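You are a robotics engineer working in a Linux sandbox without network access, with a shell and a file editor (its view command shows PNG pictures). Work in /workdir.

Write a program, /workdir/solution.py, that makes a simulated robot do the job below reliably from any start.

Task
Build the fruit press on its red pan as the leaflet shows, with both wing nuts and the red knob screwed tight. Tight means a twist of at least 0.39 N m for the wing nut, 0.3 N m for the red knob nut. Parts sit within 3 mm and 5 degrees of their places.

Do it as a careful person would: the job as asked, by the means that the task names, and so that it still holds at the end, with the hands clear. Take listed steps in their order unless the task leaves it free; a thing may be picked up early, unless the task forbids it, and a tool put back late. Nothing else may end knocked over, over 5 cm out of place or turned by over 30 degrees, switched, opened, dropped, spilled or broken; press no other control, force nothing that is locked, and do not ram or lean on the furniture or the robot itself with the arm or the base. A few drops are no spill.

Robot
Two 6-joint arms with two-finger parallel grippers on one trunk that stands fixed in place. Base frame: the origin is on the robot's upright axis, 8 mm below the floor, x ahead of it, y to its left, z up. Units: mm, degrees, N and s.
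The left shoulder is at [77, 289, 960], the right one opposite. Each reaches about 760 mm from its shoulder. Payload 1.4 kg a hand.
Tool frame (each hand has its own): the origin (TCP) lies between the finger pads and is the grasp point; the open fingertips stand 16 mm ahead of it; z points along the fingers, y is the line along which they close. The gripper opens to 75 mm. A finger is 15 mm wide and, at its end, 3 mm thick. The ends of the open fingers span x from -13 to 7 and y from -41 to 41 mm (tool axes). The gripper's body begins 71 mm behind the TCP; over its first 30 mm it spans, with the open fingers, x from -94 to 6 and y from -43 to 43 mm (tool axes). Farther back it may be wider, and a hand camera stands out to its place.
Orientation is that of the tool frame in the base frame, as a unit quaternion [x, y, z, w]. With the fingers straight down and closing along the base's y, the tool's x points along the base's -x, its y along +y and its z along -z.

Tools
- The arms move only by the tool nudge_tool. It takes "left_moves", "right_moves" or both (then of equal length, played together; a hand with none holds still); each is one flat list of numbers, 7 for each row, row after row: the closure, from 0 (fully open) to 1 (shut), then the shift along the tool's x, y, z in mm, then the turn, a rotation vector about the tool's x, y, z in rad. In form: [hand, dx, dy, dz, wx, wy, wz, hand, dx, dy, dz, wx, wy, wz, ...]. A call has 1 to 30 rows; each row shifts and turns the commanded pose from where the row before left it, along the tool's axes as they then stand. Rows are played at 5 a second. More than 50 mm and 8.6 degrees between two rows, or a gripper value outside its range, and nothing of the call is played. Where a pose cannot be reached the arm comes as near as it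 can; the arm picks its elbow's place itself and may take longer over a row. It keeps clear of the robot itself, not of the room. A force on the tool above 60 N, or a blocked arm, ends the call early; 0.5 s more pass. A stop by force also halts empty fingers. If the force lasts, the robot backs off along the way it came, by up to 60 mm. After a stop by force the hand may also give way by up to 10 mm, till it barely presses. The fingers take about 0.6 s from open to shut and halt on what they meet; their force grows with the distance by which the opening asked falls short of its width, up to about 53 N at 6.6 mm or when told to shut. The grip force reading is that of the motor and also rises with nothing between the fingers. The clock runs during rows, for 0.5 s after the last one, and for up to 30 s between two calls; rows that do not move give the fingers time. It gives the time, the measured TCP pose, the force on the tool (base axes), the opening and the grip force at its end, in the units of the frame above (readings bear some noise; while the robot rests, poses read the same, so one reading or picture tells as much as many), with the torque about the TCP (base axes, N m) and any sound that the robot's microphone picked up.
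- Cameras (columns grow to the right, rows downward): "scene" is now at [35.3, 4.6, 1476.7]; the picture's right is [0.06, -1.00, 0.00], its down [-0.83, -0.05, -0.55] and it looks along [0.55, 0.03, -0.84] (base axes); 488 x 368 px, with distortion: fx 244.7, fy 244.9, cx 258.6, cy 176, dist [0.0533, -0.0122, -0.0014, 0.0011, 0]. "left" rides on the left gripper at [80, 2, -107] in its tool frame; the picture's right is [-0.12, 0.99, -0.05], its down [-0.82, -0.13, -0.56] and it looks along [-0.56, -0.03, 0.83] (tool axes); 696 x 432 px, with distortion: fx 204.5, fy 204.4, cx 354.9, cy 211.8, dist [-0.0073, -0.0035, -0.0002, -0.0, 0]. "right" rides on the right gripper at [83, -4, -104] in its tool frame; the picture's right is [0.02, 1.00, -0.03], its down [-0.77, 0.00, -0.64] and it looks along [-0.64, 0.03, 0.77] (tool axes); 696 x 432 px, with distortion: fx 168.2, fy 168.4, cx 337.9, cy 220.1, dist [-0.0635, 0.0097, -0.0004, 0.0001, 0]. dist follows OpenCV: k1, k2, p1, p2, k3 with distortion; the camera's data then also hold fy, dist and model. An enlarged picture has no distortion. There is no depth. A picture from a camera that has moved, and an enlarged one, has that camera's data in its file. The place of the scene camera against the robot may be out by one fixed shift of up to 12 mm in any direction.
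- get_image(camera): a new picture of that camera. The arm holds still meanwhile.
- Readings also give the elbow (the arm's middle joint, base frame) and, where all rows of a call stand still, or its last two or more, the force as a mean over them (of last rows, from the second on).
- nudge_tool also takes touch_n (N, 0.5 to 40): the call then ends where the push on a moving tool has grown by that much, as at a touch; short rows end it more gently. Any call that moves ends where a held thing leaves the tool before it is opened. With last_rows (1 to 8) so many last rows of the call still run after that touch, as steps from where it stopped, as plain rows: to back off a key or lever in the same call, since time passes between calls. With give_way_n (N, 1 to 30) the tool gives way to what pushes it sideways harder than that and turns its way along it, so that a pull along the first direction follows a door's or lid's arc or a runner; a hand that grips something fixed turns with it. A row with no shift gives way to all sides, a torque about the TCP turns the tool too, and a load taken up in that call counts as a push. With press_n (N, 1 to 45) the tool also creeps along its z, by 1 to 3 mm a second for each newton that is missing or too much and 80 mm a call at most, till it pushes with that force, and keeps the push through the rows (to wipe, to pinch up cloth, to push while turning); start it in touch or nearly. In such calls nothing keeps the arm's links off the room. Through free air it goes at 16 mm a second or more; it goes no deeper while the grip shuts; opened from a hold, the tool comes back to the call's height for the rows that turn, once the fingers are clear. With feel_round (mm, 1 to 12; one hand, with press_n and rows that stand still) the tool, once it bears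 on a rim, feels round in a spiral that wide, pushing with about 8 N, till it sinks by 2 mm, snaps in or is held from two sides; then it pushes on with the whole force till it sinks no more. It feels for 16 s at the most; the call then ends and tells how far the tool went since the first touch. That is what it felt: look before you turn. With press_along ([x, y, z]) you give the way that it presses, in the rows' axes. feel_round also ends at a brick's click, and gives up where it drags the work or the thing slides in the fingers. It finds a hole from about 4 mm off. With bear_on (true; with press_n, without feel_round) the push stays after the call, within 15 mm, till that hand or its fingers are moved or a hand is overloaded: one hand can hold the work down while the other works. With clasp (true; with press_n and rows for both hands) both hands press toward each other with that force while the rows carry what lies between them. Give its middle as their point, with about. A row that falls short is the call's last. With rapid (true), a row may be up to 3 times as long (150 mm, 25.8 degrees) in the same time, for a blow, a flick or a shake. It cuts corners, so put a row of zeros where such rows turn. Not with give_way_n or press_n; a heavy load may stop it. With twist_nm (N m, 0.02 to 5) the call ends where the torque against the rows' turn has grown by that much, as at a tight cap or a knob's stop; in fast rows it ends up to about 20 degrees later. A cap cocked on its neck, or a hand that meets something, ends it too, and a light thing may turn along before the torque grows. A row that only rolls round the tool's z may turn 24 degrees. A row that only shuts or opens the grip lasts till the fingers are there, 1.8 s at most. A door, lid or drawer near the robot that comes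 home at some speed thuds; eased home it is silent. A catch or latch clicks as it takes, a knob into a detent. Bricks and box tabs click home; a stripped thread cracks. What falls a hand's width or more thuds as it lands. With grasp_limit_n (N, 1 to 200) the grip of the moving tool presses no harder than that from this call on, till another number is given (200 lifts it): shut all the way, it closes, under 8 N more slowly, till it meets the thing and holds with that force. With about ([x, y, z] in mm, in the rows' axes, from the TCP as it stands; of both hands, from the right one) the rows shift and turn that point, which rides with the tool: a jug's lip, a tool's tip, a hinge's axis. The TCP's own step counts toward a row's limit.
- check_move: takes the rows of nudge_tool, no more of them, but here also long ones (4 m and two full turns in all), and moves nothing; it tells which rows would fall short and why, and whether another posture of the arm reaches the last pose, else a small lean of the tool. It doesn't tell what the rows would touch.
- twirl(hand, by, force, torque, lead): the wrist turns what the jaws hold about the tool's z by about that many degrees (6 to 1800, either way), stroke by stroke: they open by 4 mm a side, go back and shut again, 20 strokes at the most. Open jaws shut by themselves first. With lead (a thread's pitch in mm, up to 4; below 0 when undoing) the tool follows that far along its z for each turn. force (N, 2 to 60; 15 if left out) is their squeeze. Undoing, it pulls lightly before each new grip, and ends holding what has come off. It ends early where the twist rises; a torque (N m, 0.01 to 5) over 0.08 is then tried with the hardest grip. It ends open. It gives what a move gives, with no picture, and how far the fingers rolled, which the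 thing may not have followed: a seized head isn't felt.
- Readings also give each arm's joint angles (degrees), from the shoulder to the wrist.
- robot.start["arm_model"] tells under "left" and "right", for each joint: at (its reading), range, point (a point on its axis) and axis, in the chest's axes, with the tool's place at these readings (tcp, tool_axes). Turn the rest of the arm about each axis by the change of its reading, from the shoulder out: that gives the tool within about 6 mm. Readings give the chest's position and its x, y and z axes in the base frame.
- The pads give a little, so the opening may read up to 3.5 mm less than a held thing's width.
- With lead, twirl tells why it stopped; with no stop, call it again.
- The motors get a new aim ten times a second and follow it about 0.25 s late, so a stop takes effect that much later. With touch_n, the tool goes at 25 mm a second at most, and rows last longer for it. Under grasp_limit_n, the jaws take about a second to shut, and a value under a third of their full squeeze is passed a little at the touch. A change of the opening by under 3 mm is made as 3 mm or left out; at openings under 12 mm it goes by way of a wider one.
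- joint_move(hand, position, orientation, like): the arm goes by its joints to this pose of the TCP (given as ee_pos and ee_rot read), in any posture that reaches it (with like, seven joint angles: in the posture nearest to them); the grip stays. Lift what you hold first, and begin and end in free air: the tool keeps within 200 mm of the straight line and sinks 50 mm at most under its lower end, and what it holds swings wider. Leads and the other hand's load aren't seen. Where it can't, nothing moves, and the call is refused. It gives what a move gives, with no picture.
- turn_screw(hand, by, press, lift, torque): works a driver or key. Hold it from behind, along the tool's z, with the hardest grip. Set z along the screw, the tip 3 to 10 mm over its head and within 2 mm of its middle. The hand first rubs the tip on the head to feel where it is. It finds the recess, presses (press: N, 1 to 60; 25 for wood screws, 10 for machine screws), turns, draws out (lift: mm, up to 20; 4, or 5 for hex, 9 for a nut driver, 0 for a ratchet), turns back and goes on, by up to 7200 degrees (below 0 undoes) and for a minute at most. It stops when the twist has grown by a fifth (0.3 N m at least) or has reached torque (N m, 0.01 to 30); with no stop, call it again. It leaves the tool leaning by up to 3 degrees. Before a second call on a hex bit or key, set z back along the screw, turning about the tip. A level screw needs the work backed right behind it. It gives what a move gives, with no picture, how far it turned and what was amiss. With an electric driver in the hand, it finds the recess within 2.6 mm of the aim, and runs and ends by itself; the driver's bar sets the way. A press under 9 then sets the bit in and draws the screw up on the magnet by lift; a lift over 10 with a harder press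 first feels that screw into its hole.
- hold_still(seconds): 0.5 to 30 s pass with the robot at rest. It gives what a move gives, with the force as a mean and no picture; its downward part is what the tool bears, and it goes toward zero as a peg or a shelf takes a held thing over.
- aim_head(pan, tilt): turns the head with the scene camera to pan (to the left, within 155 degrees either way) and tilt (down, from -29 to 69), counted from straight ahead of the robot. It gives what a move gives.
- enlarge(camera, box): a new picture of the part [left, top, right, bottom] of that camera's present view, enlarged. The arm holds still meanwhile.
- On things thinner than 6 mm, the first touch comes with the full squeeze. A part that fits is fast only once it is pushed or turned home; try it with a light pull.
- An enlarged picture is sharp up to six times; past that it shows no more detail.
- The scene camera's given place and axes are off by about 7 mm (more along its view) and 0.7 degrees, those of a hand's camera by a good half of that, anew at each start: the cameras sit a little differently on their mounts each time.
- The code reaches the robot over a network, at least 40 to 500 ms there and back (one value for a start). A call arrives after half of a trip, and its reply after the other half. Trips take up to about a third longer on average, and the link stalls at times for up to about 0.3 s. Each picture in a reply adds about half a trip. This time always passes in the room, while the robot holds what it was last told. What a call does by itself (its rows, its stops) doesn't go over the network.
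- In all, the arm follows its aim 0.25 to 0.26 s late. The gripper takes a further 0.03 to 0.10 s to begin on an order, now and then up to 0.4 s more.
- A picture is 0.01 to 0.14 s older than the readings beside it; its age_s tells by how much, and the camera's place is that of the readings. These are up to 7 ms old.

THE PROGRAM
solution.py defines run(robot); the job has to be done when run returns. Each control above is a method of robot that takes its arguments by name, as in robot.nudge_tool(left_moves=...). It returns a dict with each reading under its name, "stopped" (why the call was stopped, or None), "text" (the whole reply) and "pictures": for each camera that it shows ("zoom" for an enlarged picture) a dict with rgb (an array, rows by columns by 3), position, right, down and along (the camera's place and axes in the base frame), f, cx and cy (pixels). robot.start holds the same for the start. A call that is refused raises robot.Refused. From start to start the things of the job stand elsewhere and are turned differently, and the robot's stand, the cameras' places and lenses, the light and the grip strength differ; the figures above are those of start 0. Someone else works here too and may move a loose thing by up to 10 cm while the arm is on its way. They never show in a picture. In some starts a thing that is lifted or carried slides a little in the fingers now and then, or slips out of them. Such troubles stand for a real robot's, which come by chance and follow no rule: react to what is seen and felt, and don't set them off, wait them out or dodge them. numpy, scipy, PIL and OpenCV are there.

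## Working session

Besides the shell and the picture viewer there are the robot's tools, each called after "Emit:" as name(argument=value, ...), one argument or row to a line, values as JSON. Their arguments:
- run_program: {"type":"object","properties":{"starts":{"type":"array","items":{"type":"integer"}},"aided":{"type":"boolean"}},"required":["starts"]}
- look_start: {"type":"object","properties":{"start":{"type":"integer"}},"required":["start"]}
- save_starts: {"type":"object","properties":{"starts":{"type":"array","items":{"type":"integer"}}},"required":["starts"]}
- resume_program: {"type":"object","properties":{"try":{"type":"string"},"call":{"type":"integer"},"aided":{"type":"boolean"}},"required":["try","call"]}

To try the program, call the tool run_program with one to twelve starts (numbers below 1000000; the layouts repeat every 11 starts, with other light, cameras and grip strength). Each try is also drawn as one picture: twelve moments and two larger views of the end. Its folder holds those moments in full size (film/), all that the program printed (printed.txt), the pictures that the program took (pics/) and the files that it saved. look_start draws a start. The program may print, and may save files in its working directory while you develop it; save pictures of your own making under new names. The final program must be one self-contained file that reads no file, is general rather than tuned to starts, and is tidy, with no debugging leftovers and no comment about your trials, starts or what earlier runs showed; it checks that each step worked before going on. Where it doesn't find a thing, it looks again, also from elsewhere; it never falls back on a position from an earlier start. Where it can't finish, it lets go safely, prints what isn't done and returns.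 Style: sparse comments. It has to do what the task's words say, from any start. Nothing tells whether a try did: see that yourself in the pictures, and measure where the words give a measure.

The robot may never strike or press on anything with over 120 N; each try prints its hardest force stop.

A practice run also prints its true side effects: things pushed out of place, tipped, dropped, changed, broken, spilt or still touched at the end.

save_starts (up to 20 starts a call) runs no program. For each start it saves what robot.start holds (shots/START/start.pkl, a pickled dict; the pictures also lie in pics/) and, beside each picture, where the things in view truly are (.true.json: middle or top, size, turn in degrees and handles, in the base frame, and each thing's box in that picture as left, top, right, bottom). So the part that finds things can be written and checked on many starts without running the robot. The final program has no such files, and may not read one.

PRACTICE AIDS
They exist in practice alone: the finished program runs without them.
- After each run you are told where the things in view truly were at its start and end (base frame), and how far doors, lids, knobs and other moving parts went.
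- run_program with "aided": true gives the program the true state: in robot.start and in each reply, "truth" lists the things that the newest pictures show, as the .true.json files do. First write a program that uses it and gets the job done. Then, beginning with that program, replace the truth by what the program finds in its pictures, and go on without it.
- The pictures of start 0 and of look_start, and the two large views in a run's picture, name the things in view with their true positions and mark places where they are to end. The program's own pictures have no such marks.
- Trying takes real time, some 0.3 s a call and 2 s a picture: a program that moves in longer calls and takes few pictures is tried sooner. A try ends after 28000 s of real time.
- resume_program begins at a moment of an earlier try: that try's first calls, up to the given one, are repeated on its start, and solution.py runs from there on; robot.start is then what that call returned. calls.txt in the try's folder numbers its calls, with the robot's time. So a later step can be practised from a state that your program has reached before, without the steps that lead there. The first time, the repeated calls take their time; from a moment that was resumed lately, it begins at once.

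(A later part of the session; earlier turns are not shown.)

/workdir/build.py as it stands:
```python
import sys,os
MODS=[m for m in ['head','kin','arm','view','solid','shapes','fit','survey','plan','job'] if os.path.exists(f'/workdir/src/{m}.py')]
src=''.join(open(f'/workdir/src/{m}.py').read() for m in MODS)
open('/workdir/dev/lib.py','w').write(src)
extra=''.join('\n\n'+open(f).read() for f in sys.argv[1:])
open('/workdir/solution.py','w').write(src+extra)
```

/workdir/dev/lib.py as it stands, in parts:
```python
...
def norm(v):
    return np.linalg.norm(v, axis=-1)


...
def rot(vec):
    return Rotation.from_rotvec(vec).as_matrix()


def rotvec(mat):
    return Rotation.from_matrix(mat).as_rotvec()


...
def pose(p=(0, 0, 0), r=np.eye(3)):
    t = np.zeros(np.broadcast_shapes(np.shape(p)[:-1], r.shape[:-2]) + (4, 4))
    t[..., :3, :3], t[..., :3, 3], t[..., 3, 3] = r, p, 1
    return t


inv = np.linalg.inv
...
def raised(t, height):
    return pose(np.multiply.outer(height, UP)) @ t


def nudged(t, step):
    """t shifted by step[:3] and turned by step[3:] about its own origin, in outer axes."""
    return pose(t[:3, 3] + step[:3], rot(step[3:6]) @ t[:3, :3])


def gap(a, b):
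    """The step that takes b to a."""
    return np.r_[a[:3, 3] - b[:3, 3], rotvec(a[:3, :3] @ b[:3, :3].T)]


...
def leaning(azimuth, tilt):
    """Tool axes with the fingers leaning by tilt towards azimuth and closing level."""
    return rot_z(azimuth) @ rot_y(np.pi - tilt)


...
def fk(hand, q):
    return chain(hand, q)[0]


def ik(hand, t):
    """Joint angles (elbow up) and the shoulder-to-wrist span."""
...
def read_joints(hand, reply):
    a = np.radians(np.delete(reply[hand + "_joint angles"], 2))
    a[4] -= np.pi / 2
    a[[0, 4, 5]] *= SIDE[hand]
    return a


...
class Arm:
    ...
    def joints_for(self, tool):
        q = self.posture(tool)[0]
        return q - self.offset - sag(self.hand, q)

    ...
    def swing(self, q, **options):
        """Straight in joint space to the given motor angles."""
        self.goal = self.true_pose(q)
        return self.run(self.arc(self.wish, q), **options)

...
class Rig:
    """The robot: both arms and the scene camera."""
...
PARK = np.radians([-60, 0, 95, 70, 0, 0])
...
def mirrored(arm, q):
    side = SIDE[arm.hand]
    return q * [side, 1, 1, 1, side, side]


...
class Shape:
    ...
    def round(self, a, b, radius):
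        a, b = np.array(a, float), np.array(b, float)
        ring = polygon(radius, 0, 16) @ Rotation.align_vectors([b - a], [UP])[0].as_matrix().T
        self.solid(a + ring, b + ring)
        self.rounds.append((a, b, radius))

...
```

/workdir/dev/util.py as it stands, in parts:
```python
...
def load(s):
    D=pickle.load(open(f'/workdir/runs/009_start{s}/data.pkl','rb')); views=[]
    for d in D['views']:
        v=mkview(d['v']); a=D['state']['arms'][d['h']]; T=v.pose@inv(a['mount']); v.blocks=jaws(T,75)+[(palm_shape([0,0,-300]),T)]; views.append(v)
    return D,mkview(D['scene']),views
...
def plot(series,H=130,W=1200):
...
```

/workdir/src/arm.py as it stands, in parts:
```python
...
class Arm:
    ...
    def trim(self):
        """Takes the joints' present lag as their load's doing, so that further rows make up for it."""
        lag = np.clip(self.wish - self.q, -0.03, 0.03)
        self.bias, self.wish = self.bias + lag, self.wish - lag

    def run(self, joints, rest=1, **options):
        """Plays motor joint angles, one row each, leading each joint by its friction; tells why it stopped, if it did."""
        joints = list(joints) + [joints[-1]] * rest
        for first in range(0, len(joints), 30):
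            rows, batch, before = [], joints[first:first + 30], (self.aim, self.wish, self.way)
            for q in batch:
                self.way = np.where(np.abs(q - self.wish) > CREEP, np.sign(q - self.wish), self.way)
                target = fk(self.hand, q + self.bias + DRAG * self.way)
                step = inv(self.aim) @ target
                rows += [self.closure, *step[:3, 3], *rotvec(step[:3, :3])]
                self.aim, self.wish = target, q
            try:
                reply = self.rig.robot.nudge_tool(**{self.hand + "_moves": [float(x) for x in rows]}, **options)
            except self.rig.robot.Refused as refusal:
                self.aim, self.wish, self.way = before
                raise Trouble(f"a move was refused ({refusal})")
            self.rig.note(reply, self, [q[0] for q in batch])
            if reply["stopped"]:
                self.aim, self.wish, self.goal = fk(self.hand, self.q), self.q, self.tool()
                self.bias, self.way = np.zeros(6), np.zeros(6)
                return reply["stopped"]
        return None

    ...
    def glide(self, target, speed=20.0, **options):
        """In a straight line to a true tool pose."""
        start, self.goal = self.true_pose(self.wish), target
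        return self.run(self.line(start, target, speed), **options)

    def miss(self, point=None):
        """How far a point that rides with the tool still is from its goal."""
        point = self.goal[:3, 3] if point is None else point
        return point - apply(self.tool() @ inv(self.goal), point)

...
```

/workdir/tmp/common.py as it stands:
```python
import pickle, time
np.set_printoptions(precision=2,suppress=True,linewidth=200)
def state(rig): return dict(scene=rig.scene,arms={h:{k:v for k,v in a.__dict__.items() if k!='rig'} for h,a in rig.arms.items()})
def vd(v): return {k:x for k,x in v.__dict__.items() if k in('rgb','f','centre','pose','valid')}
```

View /workdir/tmp/a.png

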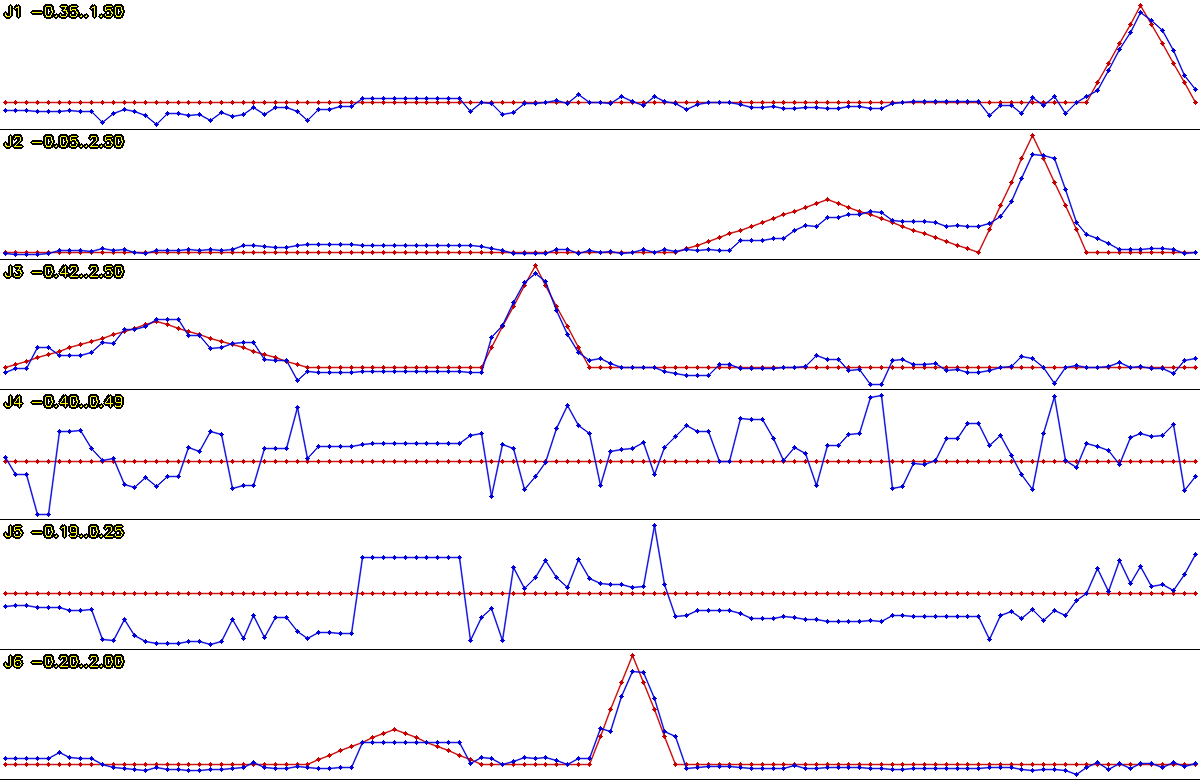

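```bash
cd /workdir && cat > tmp/g.py <<'E'
import sys; sys.path.insert(0,'/workdir/dev')
from util import *
np.set_printoptions(floatmode='fixed',sign=' ')
L=pickle.load(open('runs/011_start3/log.pkl','rb')); C=np.array([l[1] for l in L]); Q=np.array([l[2] for l in L]); R=np.array([l[3] for l in L])
print('raw-fused',np.degrees(R-Q).std(0))
for i in list(range(1,14))+list(range(31,62)):
    a,b=fk('right',C[i]),fk('right',Q[i]); g=gap(b,a); st=gap(a,fk('right',C[i-1])); m=gap(b,fk('right',Q[i-1]))
    print(f'{L[i][0]:8s} step {norm(st[:3]):.2f} moved {norm(m[:3]):.2f}',g[:3],np.degrees(g[3:]),L[i][4])
E
python3 tmp/g.py
```

```text
raw-fused [ 0.03  0.02  0.02  0.02  0.02  0.02]
2 0.08   step 0.58 moved 0.16 [ 0.90 -0.63  1.21] [ 0.15 -0.22 -0.19] [ 0.60  0.10  1.10]
2 0.08   step 0.58 moved 0.00 [ 1.19 -0.56  1.70] [ 0.17 -0.30 -0.19] [-0.80  0.80  1.00]
2 0.08   step 0.58 moved 2.86 [ 0.78 -0.75 -0.56] [ 0.13 -0.15 -0.20] [-0.10 -0.10  0.80]
2 0.08   step 0.58 moved 0.08 [ 1.07 -0.69 -0.15] [ 0.15 -0.22 -0.20] [ 0.80  0.20  0.30]
2 0.08   step 0.58 moved 1.69 [-0.25 -0.84 -0.08] [ 0.12  0.21 -0.29] [-0.90  0.50 -0.40]
2 0.08   step 0.58 moved 0.01 [ 0.04 -0.77  0.40] [ 0.09  0.12 -0.20] [-0.30 -1.00 -0.80]
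2 0.08   step 0.58 moved 0.11 [ 0.35 -0.78  0.97] [ 0.11  0.03 -0.20] [-0.80  0.70  1.00]
2 0.08   step 0.58 moved 0.26 [ 0.84 -0.71  1.29] [ 0.14 -0.11 -0.21] [ 0.90  0.20 -0.10]
2 0.08   step 0.58 moved 1.97 [ 0.89 -1.70  0.13] [ 0.14  0.00 -0.21] [-1.70  0.50 -0.70]
2 0.08   step 0.58 moved 0.95 [ 0.94 -0.74  0.85] [ 0.13 -0.11 -0.04] [-0.10  0.20 -0.10]
2 0.08   step 0.58 moved 1.84 [ 0.68 -0.45 -0.40] [ 0.05 -0.06  0.01] [-1.50 -1.20 -1.70]
2 0.08   step 0.58 moved 0.49 [ 1.02 -0.46  0.57] [ 0.12 -0.21  0.02] [ 1.20 -0.10 -0.50]
2 0.08   step 0.58 moved 0.80 [ 0.88 -0.92  0.64] [ 0.12 -0.17 -0.01] [ 0.30  0.40  0.90]
5 0.08   step 0.06 moved 0.32 [ 0.24 -0.33 -0.69] [-0.09  0.14  0.26] [ 0.50 -0.20  0.00]
5 0.08   step 0.06 moved 0.00 [ 0.26 -0.39 -0.69] [-0.13  0.12  0.33] [ 0.70  0.00  0.60]
5 0.08   step 0.06 moved 0.61 [-0.03  0.07 -0.75] [-0.15  0.16 -0.01] [-0.50 -0.10  0.20]
5 0.08   step 0.06 moved 0.08 [-0.01 -0.06 -0.75] [-0.20  0.14  0.05] [ 0.00 -0.50 -0.40]
5 0.08   step 0.06 moved 0.00 [ 0.01 -0.12 -0.75] [-0.24  0.13  0.12] [-0.10 -0.20  0.10]
5 0.08   step 0.06 moved 0.00 [ 0.02 -0.18 -0.75] [-0.28  0.12  0.18] [-0.50  0.30  0.30]
5 -0.08  step 0.06 moved 0.00 [ 0.01 -0.12 -0.75] [-0.24  0.13  0.12] [-0.10 -0.30  0.00]
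5 -0.08  step 0.06 moved 0.00 [-0.01 -0.06 -0.75] [-0.20  0.14  0.05] [-0.30  0.30 -0.90]
5 -0.08  step 0.06 moved 0.00 [-0.03 -0.00 -0.75] [-0.15  0.16 -0.01] [-0.30 -0.10 -0.30]
5 -0.08  step 0.06 moved 0.00 [-0.05  0.06 -0.75] [-0.11  0.17 -0.08] [-0.70 -1.00 -0.20]
5 -0.08  step 0.06 moved 0.00 [-0.07  0.12 -0.75] [-0.06  0.18 -0.15] [-0.10 -0.20 -0.50]
5 -0.08  step 0.06 moved 0.00 [-0.08  0.17 -0.75] [-0.02  0.20 -0.21] [-0.90 -0.40 -0.80]
5 -0.08  step 0.06 moved 0.87 [-0.05 -0.64 -0.71] [ 0.05  0.25  0.01] [-2.80 -1.00 -2.90]
5 -0.08  step 0.06 moved 0.84 [-0.38  0.20 -0.64] [ 0.09  0.26 -0.06] [-1.40  0.20  0.20]
2 0.5    step 3.61 moved 4.20 [ 0.21  0.11 -1.54] [ 0.09  0.08 -0.08] [-1.00 -0.10 -0.70]
2 0.5    step 3.61 moved 3.74 [-0.38 -1.05 -0.82] [ 0.09  0.25 -0.10] [-2.00  0.00 -1.10]
2 0.5    step 3.61 moved 3.55 [-0.39 -1.56 -0.62] [-0.09  0.16 -0.25] [ 2.30 -0.10  1.10]
2 0.5    step 3.61 moved 2.86 [ 0.54 -0.01 -0.03] [ 0.08 -0.13 -0.13] [-0.40  0.40  0.40]
2 0.5    step 3.61 moved 1.92 [ 1.27  0.03  1.54] [ 0.08 -0.32 -0.14] [ 2.40  0.10  1.50]
2 -0.5   step 3.61 moved 1.17 [-0.26 -0.33 -0.37] [-0.05  0.05 -0.16] [ 2.20  0.00  1.20]
2 -0.5   step 3.61 moved 3.55 [-0.55 -0.07 -0.32] [-0.06  0.22 -0.07] [-1.70 -0.70 -0.50]
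2 -0.5   step 3.61 moved 3.79 [-0.74 -0.42  0.02] [-0.08  0.27 -0.03] [-0.50 -0.70 -0.40]
2 -0.5   step 3.61 moved 4.16 [-0.69  0.45  0.42] [-0.07  0.11 -0.03] [ 1.80 -0.60  0.40]
2 -0.5   step 3.61 moved 1.54 [-1.36 -0.43 -1.77] [-0.09  0.42 -0.11] [-0.30  0.00 -0.20]
5 0.5    step 0.38 moved 1.55 [-0.14 -0.06 -1.00] [ 0.04  0.05 -0.14] [ 0.60 -0.10  0.90]
5 0.5    step 0.38 moved 0.50 [-0.46 -0.64 -0.91] [-0.29  0.11  0.30] [ 0.30 -0.70 -0.60]
5 0.5    step 0.38 moved 1.52 [-0.43  0.24 -0.06] [-0.19  0.02  0.28] [ 0.40 -0.50  0.50]
5 0.5    step 0.38 moved 0.23 [-0.30 -0.32 -0.20] [-0.21  0.04  0.24] [ 0.50  0.20  0.00]
5 -0.5   step 0.38 moved 0.74 [-0.44 -0.40 -0.78] [ 0.03  0.23 -0.21] [ 0.30 -0.30 -0.40]
5 -0.5   step 0.38 moved 1.20 [ 0.32  0.14  0.04] [-0.07 -0.09 -0.22] [ 0.80 -1.20 -0.20]
5 -0.5   step 0.38 moved 0.55 [ 0.05  0.00 -0.09] [ 0.01  0.08 -0.10] [-2.50  0.00 -0.90]
```

```bash
cd /workdir && cat > tmp/t7.py <<'E'
def run(robot):
    global DRAG
    DRAG=DRAG*0
    rig=Rig(robot); log=[]
    for arm in rig.arms.values(): arm.swing(mirrored(arm,PARK))
    arm=rig.arms['right']
    def rec(tag): log.append((tag,ik('right',arm.aim)[0],arm.q.copy(),read_joints('right',rig.reply),arm.force,arm.torque,rig.reply['time_s']))
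    arm.swing(arm.joints_for(pose([480,-200,1000],leaning(.3,.6)))); rec('0')
    def go(tag,offs,rest=0,**k):
        T=arm.aim; arm.run([ik('right',pose(o)@T)[0] for o in offs],rest,**k); rec(tag)
    for a in (0,.01,.2,1):
        for k in range(14): go(f'alt{a}',[[0,0,a*(-1)**k]])
    for k in range(20): go('ramp.2',[[0,0,-.2]])
    for k in range(10): go('ramp2/10',[[0,0,-.2*(i+1)] for i in range(10)])
    for k in range(10): go('ramp2',[[0,0,-2]],3)
    for k in range(10): go('touch',[[0,0,-2]],touch_n=30)
    for k in range(10): go('back',[[0,0,2],[0,0,0]])
    for k in range(10):
        q=arm.wish; arm.run([q+np.radians([.3,.6,.6,.6,.6,.5])*a for a in (1,-.85,.7,-.55,.4,-.25,0)],0); rec('dither')
    pickle.dump(log,open('log.pkl','wb'))
E
python3 build.py tmp/common.py tmp/t7.py
cat > tmp/g.py <<'E'
import sys; sys.path.insert(0,'/workdir/dev')
from util import *
L=pickle.load(open('runs/012_start3/log.pkl','rb')); G=np.array([gap(fk('right',l[2]),fk('right',l[1])) for l in L]); tags=[l[0] for l in L]
plot([('section',np.cumsum([0]+[a!=b for a,b in zip(tags,tags[1:])])%2)]+[('xyz'[j],[G[:,j],0*G[:,j]]) for j in range(3)]+[('rot',np.degrees(G[:,3:].T)),('dt',np.diff([L[0][-1]]+[l[-1] for l in L]))],110)
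E
```

```text
(no output)
```

Emit:
run_program(
  starts=[3],
  aided=true,
)

```text
start 3: the program ran to its end; ended at 151 s after 129 calls; force stops 0; side effects: none; picture: runs/012_start3/film.png
truly, at the start (base frame, mm): press pan middle [559.0, 142.0, 829.0], turned -69.0 degrees; foot ring middle [379.0, 401.0, 747.0], turned -42.0 degrees; oak stave middle [534.0, -119.0, 787.0], turned 96.0 degrees; oak stave middle [540.0, -178.0, 787.0], turned 96.0 degrees; oak stave middle [573.0, -228.0, 787.0], turned 97.0 degrees; oak stave middle [583.0, -323.0, 787.0], turned 139.0 degrees; oak stave middle [779.0, -256.0, 782.0], turned 6.0 degrees; oak stave middle [685.0, -169.0, 782.0], turned -108.0 degrees; oak stave middle [711.0, -230.0, 782.0], turned 133.0 degrees; oak stave middle [678.0, -96.0, 782.0], turned 93.0 degrees; long sleeve middle [456.0, -234.0, 770.0], turned 76.0 degrees; short sleeve middle [453.0, -127.0, 760.0], turned -156.0 degrees; long sleeve middle [460.0, -195.0, 770.0], turned 178.0 degrees; short sleeve middle [507.0, -290.0, 760.0], turned -54.0 degrees; top hoop middle [540.0, 424.0, 747.0], turned 136.0 degrees; press plate middle [375.0, -158.0, 804.0], turned -167.0 degrees
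truly, at the end (base frame, mm): press pan middle [559.0, 142.0, 829.0], turned -69.0 degrees; foot ring middle [379.0, 401.0, 747.0], turned -42.0 degrees; oak stave middle [534.0, -119.0, 787.0], turned 96.0 degrees; oak stave middle [540.0, -178.0, 787.0], turned 96.0 degrees; oak stave middle [573.0, -228.0, 787.0], turned 97.0 degrees; oak stave middle [583.0, -323.0, 787.0], turned 139.0 degrees; oak stave middle [779.0, -256.0, 782.0], turned 6.0 degrees; oak stave middle [685.0, -169.0, 782.0], turned -108.0 degrees; oak stave middle [711.0, -230.0, 782.0], turned 133.0 degrees; oak stave middle [678.0, -96.0, 782.0], turned 93.0 degrees; long sleeve middle [456.0, -234.0, 770.0], turned 76.0 degrees; short sleeve middle [453.0, -127.0, 760.0], turned -156.0 degrees; long sleeve middle [460.0, -195.0, 770.0], turned 178.0 degrees; short sleeve middle [507.0, -290.0, 760.0], turned -54.0 degrees; top hoop middle [540.0, 424.0, 747.0], turned 136.0 degrees; press plate middle [375.0, -158.0, 804.0], turned -167.0 degrees
```

```bash
cd /workdir && python3 tmp/g.py
```

```text
(no output)
```

View /workdir/tmp/a.png

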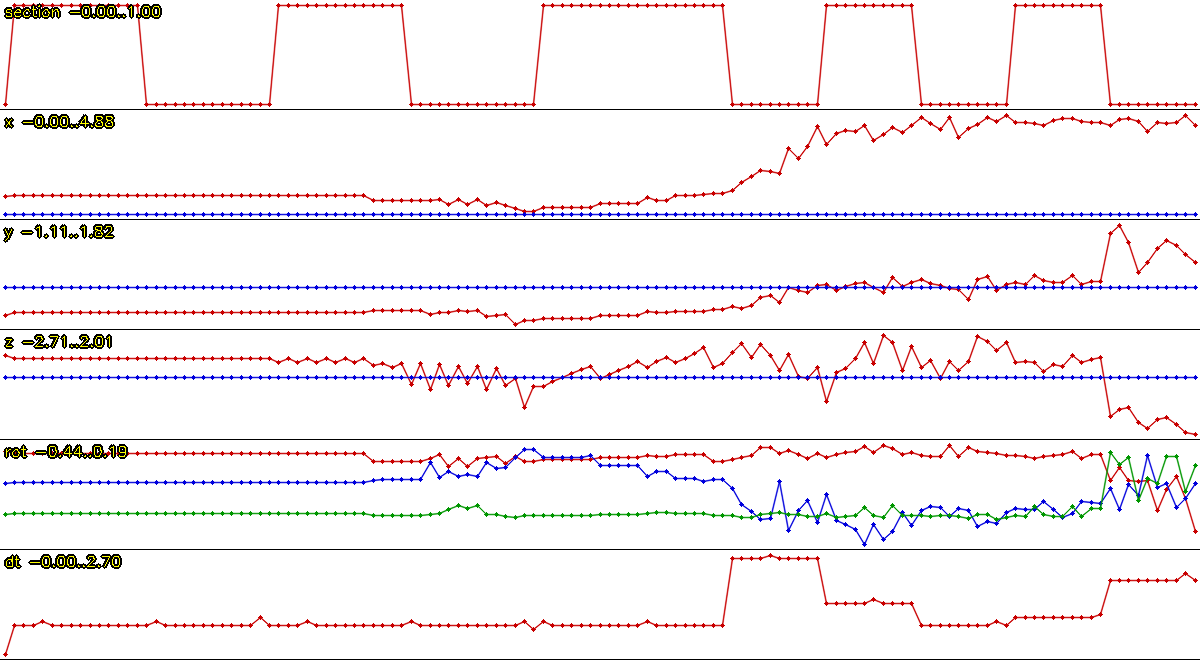

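```bash
cd /workdir && python3 - <<'E'
s=open('src/arm.py').read()
s=s.replace('''                target = fk(self.hand, q + self.bias + DRAG * self.way)
                step = inv(self.aim) @ target
                rows += [self.closure, *step[:3, 3], *rotvec(step[:3, :3])]
                self.aim, self.wish = target, q
''','''                step = inv(self.aim) @ fk(self.hand, q + self.bias + DRAG * self.way)
                shift, turn = step[:3, 3].round(1), rotvec(step[:3, :3]).round(3)
                rows += [self.closure, *shift, *turn]
                self.aim, self.wish = self.aim @ pose(shift, rot(turn)), q
''')
open('src/arm.py','w').write(s)
E
cat > tmp/t7.py <<'E'
def run(robot):
    global DRAG
    DRAG=DRAG*0
    rig=Rig(robot); rng=np.random.default_rng(0); log=[]
    for arm in rig.arms.values(): arm.swing(mirrored(arm,PARK))
    arm=rig.arms['right']
    def rec(tag): log.append((tag,ik('right',arm.aim)[0],arm.wish.copy(),arm.q.copy(),arm.way.copy(),arm.miss(),arm.force,arm.torque))
    for p,az,t in ([480,-100,930],.5,.4),([600,-100,930],0,.9),([400,-400,930],-.8,0):
        T=pose(p,leaning(az,t)); arm.swing(arm.joints_for(raised(T,40))); arm.glide(T); rec('swing')
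        for k in range(2):
          for mode in 'ABC':
            T=nudged(T,np.r_[rng.normal(0,1.2,3),rng.normal(0,.008,3)]); arm.goal=T; q=arm.joints_for(T)
            for i in range(3):
                arm.trim(); b=arm.joints_for(raised(T,10))+np.radians([.6,0,0,0,1,1])-q
                arm.run([q+b*s for s in {'A':[0],'B':[1,1,.5,0],'C':[1,1,.7,.45,.25,.1,0]}[mode]],0); rec(mode+str(i))
            arm.glide(raised(T,-8),4); rec(mode+'down')
        arm.glide(raised(T,50))
    pickle.dump(log,open('log.pkl','wb'))
E
python3 build.py tmp/common.py tmp/t7.py
cat > tmp/g.py <<'E'
import sys,glob; sys.path.insert(0,'/workdir/dev')
from util import *
log=sum([pickle.load(open(f,'rb')) for f in glob.glob(f'runs/{sys.argv[1]}_*/log.pkl')],[])
for tag in sorted({l[0] for l in log}):
    m=np.array([l[5] for l in log if l[0]==tag]); print(tag,np.sqrt((m**2).mean(0)),np.percentile(norm(m[:,:2]),[25,50,75,100]), np.degrees([l[2]-l[3] for l in log if l[0]==tag]).std(0))
E
```

```text
(no output)
```

Emit:
run_program(
  starts=[0,3],
  aided=true,
)

```text
start 0: the program ran to its end; ended at 129 s after 83 calls; force stops 0; side effects: none; picture: runs/013_start0/film.png
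truly, at the start (base frame, mm): press pan middle [570.0, 83.0, 839.0], turned -96.0 degrees; foot ring middle [574.0, 381.0, 762.0], turned -129.0 degrees; oak stave middle [499.0, -147.0, 800.0], turned -137.0 degrees; oak stave middle [573.0, -178.0, 800.0], turned -81.0 degrees; oak stave middle [472.0, -121.0, 800.0], turned 86.0 degrees; oak stave middle [688.0, -291.0, 795.0], turned 127.0 degrees; oak stave middle [663.0, -112.0, 795.0], turned 3.0 degrees; oak stave middle [727.0, -131.0, 795.0], turned -101.0 degrees; oak stave middle [772.0, -175.0, 795.0], turned 62.0 degrees; oak stave middle [678.0, -192.0, 795.0], turned 173.0 degrees; long sleeve middle [522.0, -255.0, 783.0], turned 155.0 degrees; short sleeve middle [468.0, -259.0, 774.0], turned -105.0 degrees; long sleeve middle [487.0, -203.0, 783.0], turned -140.0 degrees; short sleeve middle [477.0, -321.0, 774.0], turned -8.0 degrees; top hoop middle [414.0, 365.0, 762.0], turned -92.0 degrees; press plate middle [408.0, -158.0, 815.0], turned 114.0 degrees
truly, at the end (base frame, mm): press pan middle [570.0, 83.0, 839.0], turned -96.0 degrees; foot ring middle [574.0, 381.0, 762.0], turned -129.0 degrees; oak stave middle [499.0, -147.0, 800.0], turned -137.0 degrees; oak stave middle [573.0, -178.0, 800.0], turned -81.0 degrees; oak stave middle [472.0, -121.0, 800.0], turned 86.0 degrees; oak stave middle [688.0, -291.0, 795.0], turned 127.0 degrees; oak stave middle [663.0, -112.0, 795.0], turned 3.0 degrees; oak stave middle [727.0, -131.0, 795.0], turned -101.0 degrees; oak stave middle [772.0, -175.0, 795.0], turned 62.0 degrees; oak stave middle [678.0, -192.0, 795.0], turned 173.0 degrees; long sleeve middle [522.0, -255.0, 783.0], turned 155.0 degrees; short sleeve middle [468.0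, -259.0, 774.0], turned -105.0 degrees; long sleeve middle [487.0, -203.0, 783.0], turned -140.0 degrees; short sleeve middle [477.0, -321.0, 774.0], turned -8.0 degrees; top hoop middle [414.0, 365.0, 762.0], turned -92.0 degrees; press plate middle [408.0, -158.0, 815.0], turned 114.0 degrees

start 3: the program ran to its end; ended at 134 s after 83 calls; force stops 0; side effects: none; picture: runs/013_start3/film.png
truly, at the start (base frame, mm): press pan middle [559.0, 142.0, 829.0], turned -69.0 degrees; foot ring middle [379.0, 401.0, 747.0], turned -42.0 degrees; oak stave middle [534.0, -119.0, 787.0], turned 96.0 degrees; oak stave middle [540.0, -178.0, 787.0], turned 96.0 degrees; oak stave middle [573.0, -228.0, 787.0], turned 97.0 degrees; oak stave middle [583.0, -323.0, 787.0], turned 139.0 degrees; oak stave middle [779.0, -256.0, 782.0], turned 6.0 degrees; oak stave middle [685.0, -169.0, 782.0], turned -108.0 degrees; oak stave middle [711.0, -230.0, 782.0], turned 133.0 degrees; oak stave middle [678.0, -96.0, 782.0], turned 93.0 degrees; long sleeve middle [456.0, -234.0, 770.0], turned 76.0 degrees; short sleeve middle [453.0, -127.0, 760.0], turned -156.0 degrees; long sleeve middle [460.0, -195.0, 770.0], turned 178.0 degrees; short sleeve middle [507.0, -290.0, 760.0], turned -54.0 degrees; top hoop middle [540.0, 424.0, 747.0], turned 136.0 degrees; press plate middle [375.0, -158.0, 804.0], turned -167.0 degrees
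truly, at the end (base frame, mm): press pan middle [559.0, 142.0, 829.0], turned -69.0 degrees; foot ring middle [379.0, 401.0, 747.0], turned -42.0 degrees; oak stave middle [534.0, -119.0, 787.0], turned 96.0 degrees; oak stave middle [540.0, -178.0, 787.0], turned 96.0 degrees; oak stave middle [573.0, -228.0, 787.0], turned 97.0 degrees; oak stave middle [583.0, -323.0, 787.0], turned 139.0 degrees; oak stave middle [779.0, -256.0, 782.0], turned 6.0 degrees; oak stave middle [685.0, -169.0, 782.0], turned -108.0 degrees; oak stave middle [711.0, -230.0, 782.0], turned 133.0 degrees; oak stave middle [678.0, -96.0, 782.0], turned 93.0 degrees; long sleeve middle [456.0, -234.0, 770.0], turned 76.0 degrees; short sleeve middle [453.0, -127.0, 760.0], turned -156.0 degrees; long sleeve middle [460.0, -195.0, 770.0], turned 178.0 degrees; short sleeve middle [507.0, -290.0, 760.0], turned -54.0 degrees; top hoop middle [540.0, 424.0, 747.0], turned 136.0 degrees; press plate middle [375.0, -158.0, 804.0], turned -167.0 degrees
```

```bash
cd /workdir && python3 tmp/g.py 013
```

```text
A0 [0.72 0.68 4.12] [0.52 0.87 1.28 1.67] [0.09 0.29 0.29 0.23 0.22 0.15]
A1 [0.59 0.86 1.78] [0.86 0.97 1.13 1.66] [0.09 0.16 0.28 0.25 0.17 0.11]
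A2 [0.79 0.77 1.11] [0.71 0.98 1.23 1.78] [0.1  0.13 0.24 0.13 0.13 0.08]
Adown [0.66 0.56 3.88] [0.54 0.89 0.98 1.35] [0.07 0.2  0.3  0.22 0.13 0.07]
B0 [0.41 0.97 2.27] [0.66 0.92 1.19 1.94] [0.11 0.2  0.3  0.27 0.22 0.21]
B1 [0.53 0.84 1.66] [0.59 0.94 1.25 1.46] [0.08 0.11 0.29 0.28 0.2  0.15]
B2 [0.44 0.7  1.03] [0.55 0.79 1.   1.28] [0.08 0.09 0.27 0.28 0.22 0.12]
Bdown [0.47 0.56 1.27] [0.42 0.56 0.91 1.15] [0.09 0.15 0.24 0.23 0.24 0.11]
C0 [0.54 0.63 1.61] [0.5  0.78 0.93 1.28] [0.07 0.11 0.25 0.25 0.18 0.11]
C1 [0.78 0.63 1.2 ] [0.71 0.91 1.22 1.5 ] [0.1  0.11 0.23 0.27 0.27 0.12]
C2 [0.66 0.73 1.37] [0.59 0.85 1.17 1.66] [0.09 0.1  0.31 0.28 0.24 0.14]
Cdown [0.46 0.48 1.43] [0.43 0.53 0.75 1.18] [0.1  0.09 0.25 0.28 0.25 0.14]
swing [0.5  0.98 3.22] [0.84 1.04 1.3  1.6 ] [0.09 0.31 0.48 0.41 0.21 0.26]
```

```bash
cd /workdir && cat > tmp/g2.py <<'E'
import sys,glob; sys.path.insert(0,'/workdir/dev')
from util import *
np.set_printoptions(floatmode='fixed',sign=' ')
for f in glob.glob(f'runs/013_*/log.pkl'):
  log=pickle.load(open(f,'rb'))
  for tag in ['B2','Bdown','C2','Cdown','swing']:
    e=np.degrees([l[1]-l[3] for l in log if l[0]==tag]); print(f'{tag:6s}',e.mean(0),e.std(0))
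  for a,b in zip(log,log[1:]):
    if b[0] in('Bdown','Cdown'): print('  ',a[5],b[5],gap(fk('right',b[1]),fk('right',b[3]))[:3],b[6])
E
python3 tmp/g2.py
```

```text
B2     [-0.20  0.25  0.15 -0.16 -0.22 -0.29] [ 0.09  0.11  0.32  0.27  0.14  0.07]
Bdown  [-0.14  0.33  0.12 -0.17 -0.19 -0.27] [ 0.07  0.13  0.29  0.27  0.12  0.06]
C2     [-0.15  0.12  0.01 -0.01 -0.25 -0.27] [ 0.06  0.16  0.21  0.12  0.15  0.11]
Cdown  [-0.13  0.27 -0.02 -0.02 -0.25 -0.24] [ 0.03  0.18  0.19  0.15  0.11  0.09]
swing  [-0.01  0.11  0.01 -0.02  0.00  0.00] [ 0.08  0.35  0.32  0.19  0.01  0.02]
   [ 0.81 -0.43  0.20] [-0.40 -0.34 -1.55] [-0.36 -0.83 -2.03] [ 0.30 -0.10 -0.20]
   [ 0.27 -1.13 -0.80] [-0.16 -0.22 -2.10] [-0.17 -0.33 -1.63] [ 0.90  0.10  0.30]
   [ 0.43 -0.88 -0.87] [ 0.58 -0.66 -0.44] [ 0.05 -0.29 -2.98] [ 0.00  0.20 -0.60]
   [-0.54 -1.07 -1.06] [ 0.35 -0.29 -0.48] [ 0.42 -0.62  0.05] [-0.40  0.60  1.50]
   [-0.05 -1.28 -1.26] [ 0.28 -0.51 -0.48] [ 0.08 -1.18 -5.58] [-0.20  1.00 -0.20]
   [ 0.81 -1.27  0.14] [ 0.22 -1.03 -2.35] [-0.13 -0.91 -4.67] [-0.40  0.60  0.50]
   [-0.38 -0.59 -1.70] [-0.24 -0.14 -3.23] [-0.31 -1.23 -5.59] [ 0.30  0.20  0.10]
   [ 0.50 -0.40  2.57] [-0.23 -0.39 -0.72] [-0.35 -0.34 -4.14] [ 0.40 -0.30  1.00]
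   [ 0.46 -0.93  0.11] [ 0.63 -0.97  0.15] [ 0.49 -0.91 -2.05] [-0.30  0.20  0.20]
   [-0.01 -0.33  0.45] [ 0.49 -0.43  0.24] [ 0.93 -0.95 -1.14] [-1.20 -1.10  0.80]
   [-0.39 -0.45  0.72] [-0.08 -0.33  0.07] [ 0.00 -1.03 -0.79] [ 0.90  0.00  0.60]
   [ 0.18  0.42 -0.99] [ 0.27  0.47 -1.23] [-0.06 -0.30 -1.56] [-0.70  1.00 -0.30]
B2     [-0.17  0.18  0.02 -0.00 -0.29 -0.26] [ 0.09  0.19  0.19  0.23  0.13  0.07]
Bdown  [-0.15  0.33 -0.07 -0.00 -0.25 -0.24] [ 0.09  0.19  0.17  0.19  0.16  0.09]
C2     [-0.13  0.23  0.20 -0.21 -0.23 -0.29] [ 0.07  0.06  0.15  0.13  0.05  0.13]
Cdown  [-0.12  0.27  0.08 -0.14 -0.24 -0.26] [ 0.04  0.07  0.13  0.16  0.06  0.10]
swing  [-0.08  0.16 -0.10  0.02 -0.10  0.02] [ 0.07  0.02  0.39  0.36  0.06  0.19]
   [ 0.80 -0.37  0.92] [ 0.84 -0.18  0.38] [ 0.23 -0.47 -0.82] [ 0.80  0.50 -0.60]
   [-0.47 -0.89 -2.39] [-0.29 -0.43 -2.03] [ 0.41 -0.49 -2.43] [ 0.30  0.40 -0.40]
   [ 0.31 -0.45  0.50] [ 0.24 -0.37 -0.66] [ 0.26 -1.36 -1.63] [ 0.80  0.90  0.30]
   [-0.43 -0.46 -1.95] [-0.64 -0.50 -2.62] [ 0.08 -0.80 -2.37] [ 0.20  0.20  0.40]
   [ 0.28  1.01  2.21] [ 0.30  0.96  1.47] [ 0.26 -0.84 -3.85] [-0.10  0.60 -0.70]
   [-1.60  0.43 -1.47] [-0.96  0.69 -0.34] [ 0.30 -0.45 -2.18] [ 1.50  0.50  0.10]
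   [ 0.01  0.54  0.61] [ 0.67  0.79 -1.77] [ 0.80 -1.23 -4.95] [ 0.10  0.20  0.80]
   [-0.76 -0.10 -0.99] [-0.35  0.11 -1.09] [ 0.21 -0.20 -4.02] [ 0.80 -0.20  0.70]
   [-0.00  0.35 -0.35] [ 0.52  0.12 -0.04] [ 0.50 -0.48 -1.36] [-0.40  0.30  0.50]
   [-0.37  0.13 -0.62] [-0.67  0.28 -0.29] [-0.41 -0.36 -1.70] [-0.10 -1.00  0.50]
   [-0.35 -0.33 -0.58] [-0.14 -0.33 -0.32] [ 0.29 -0.39 -1.84] [-0.40  0.30  0.90]
   [-0.43 -0.83  0.07] [-0.11 -0.13 -0.23] [ 0.17 -0.00 -2.22] [-0.10 -0.10 -0.70]
```

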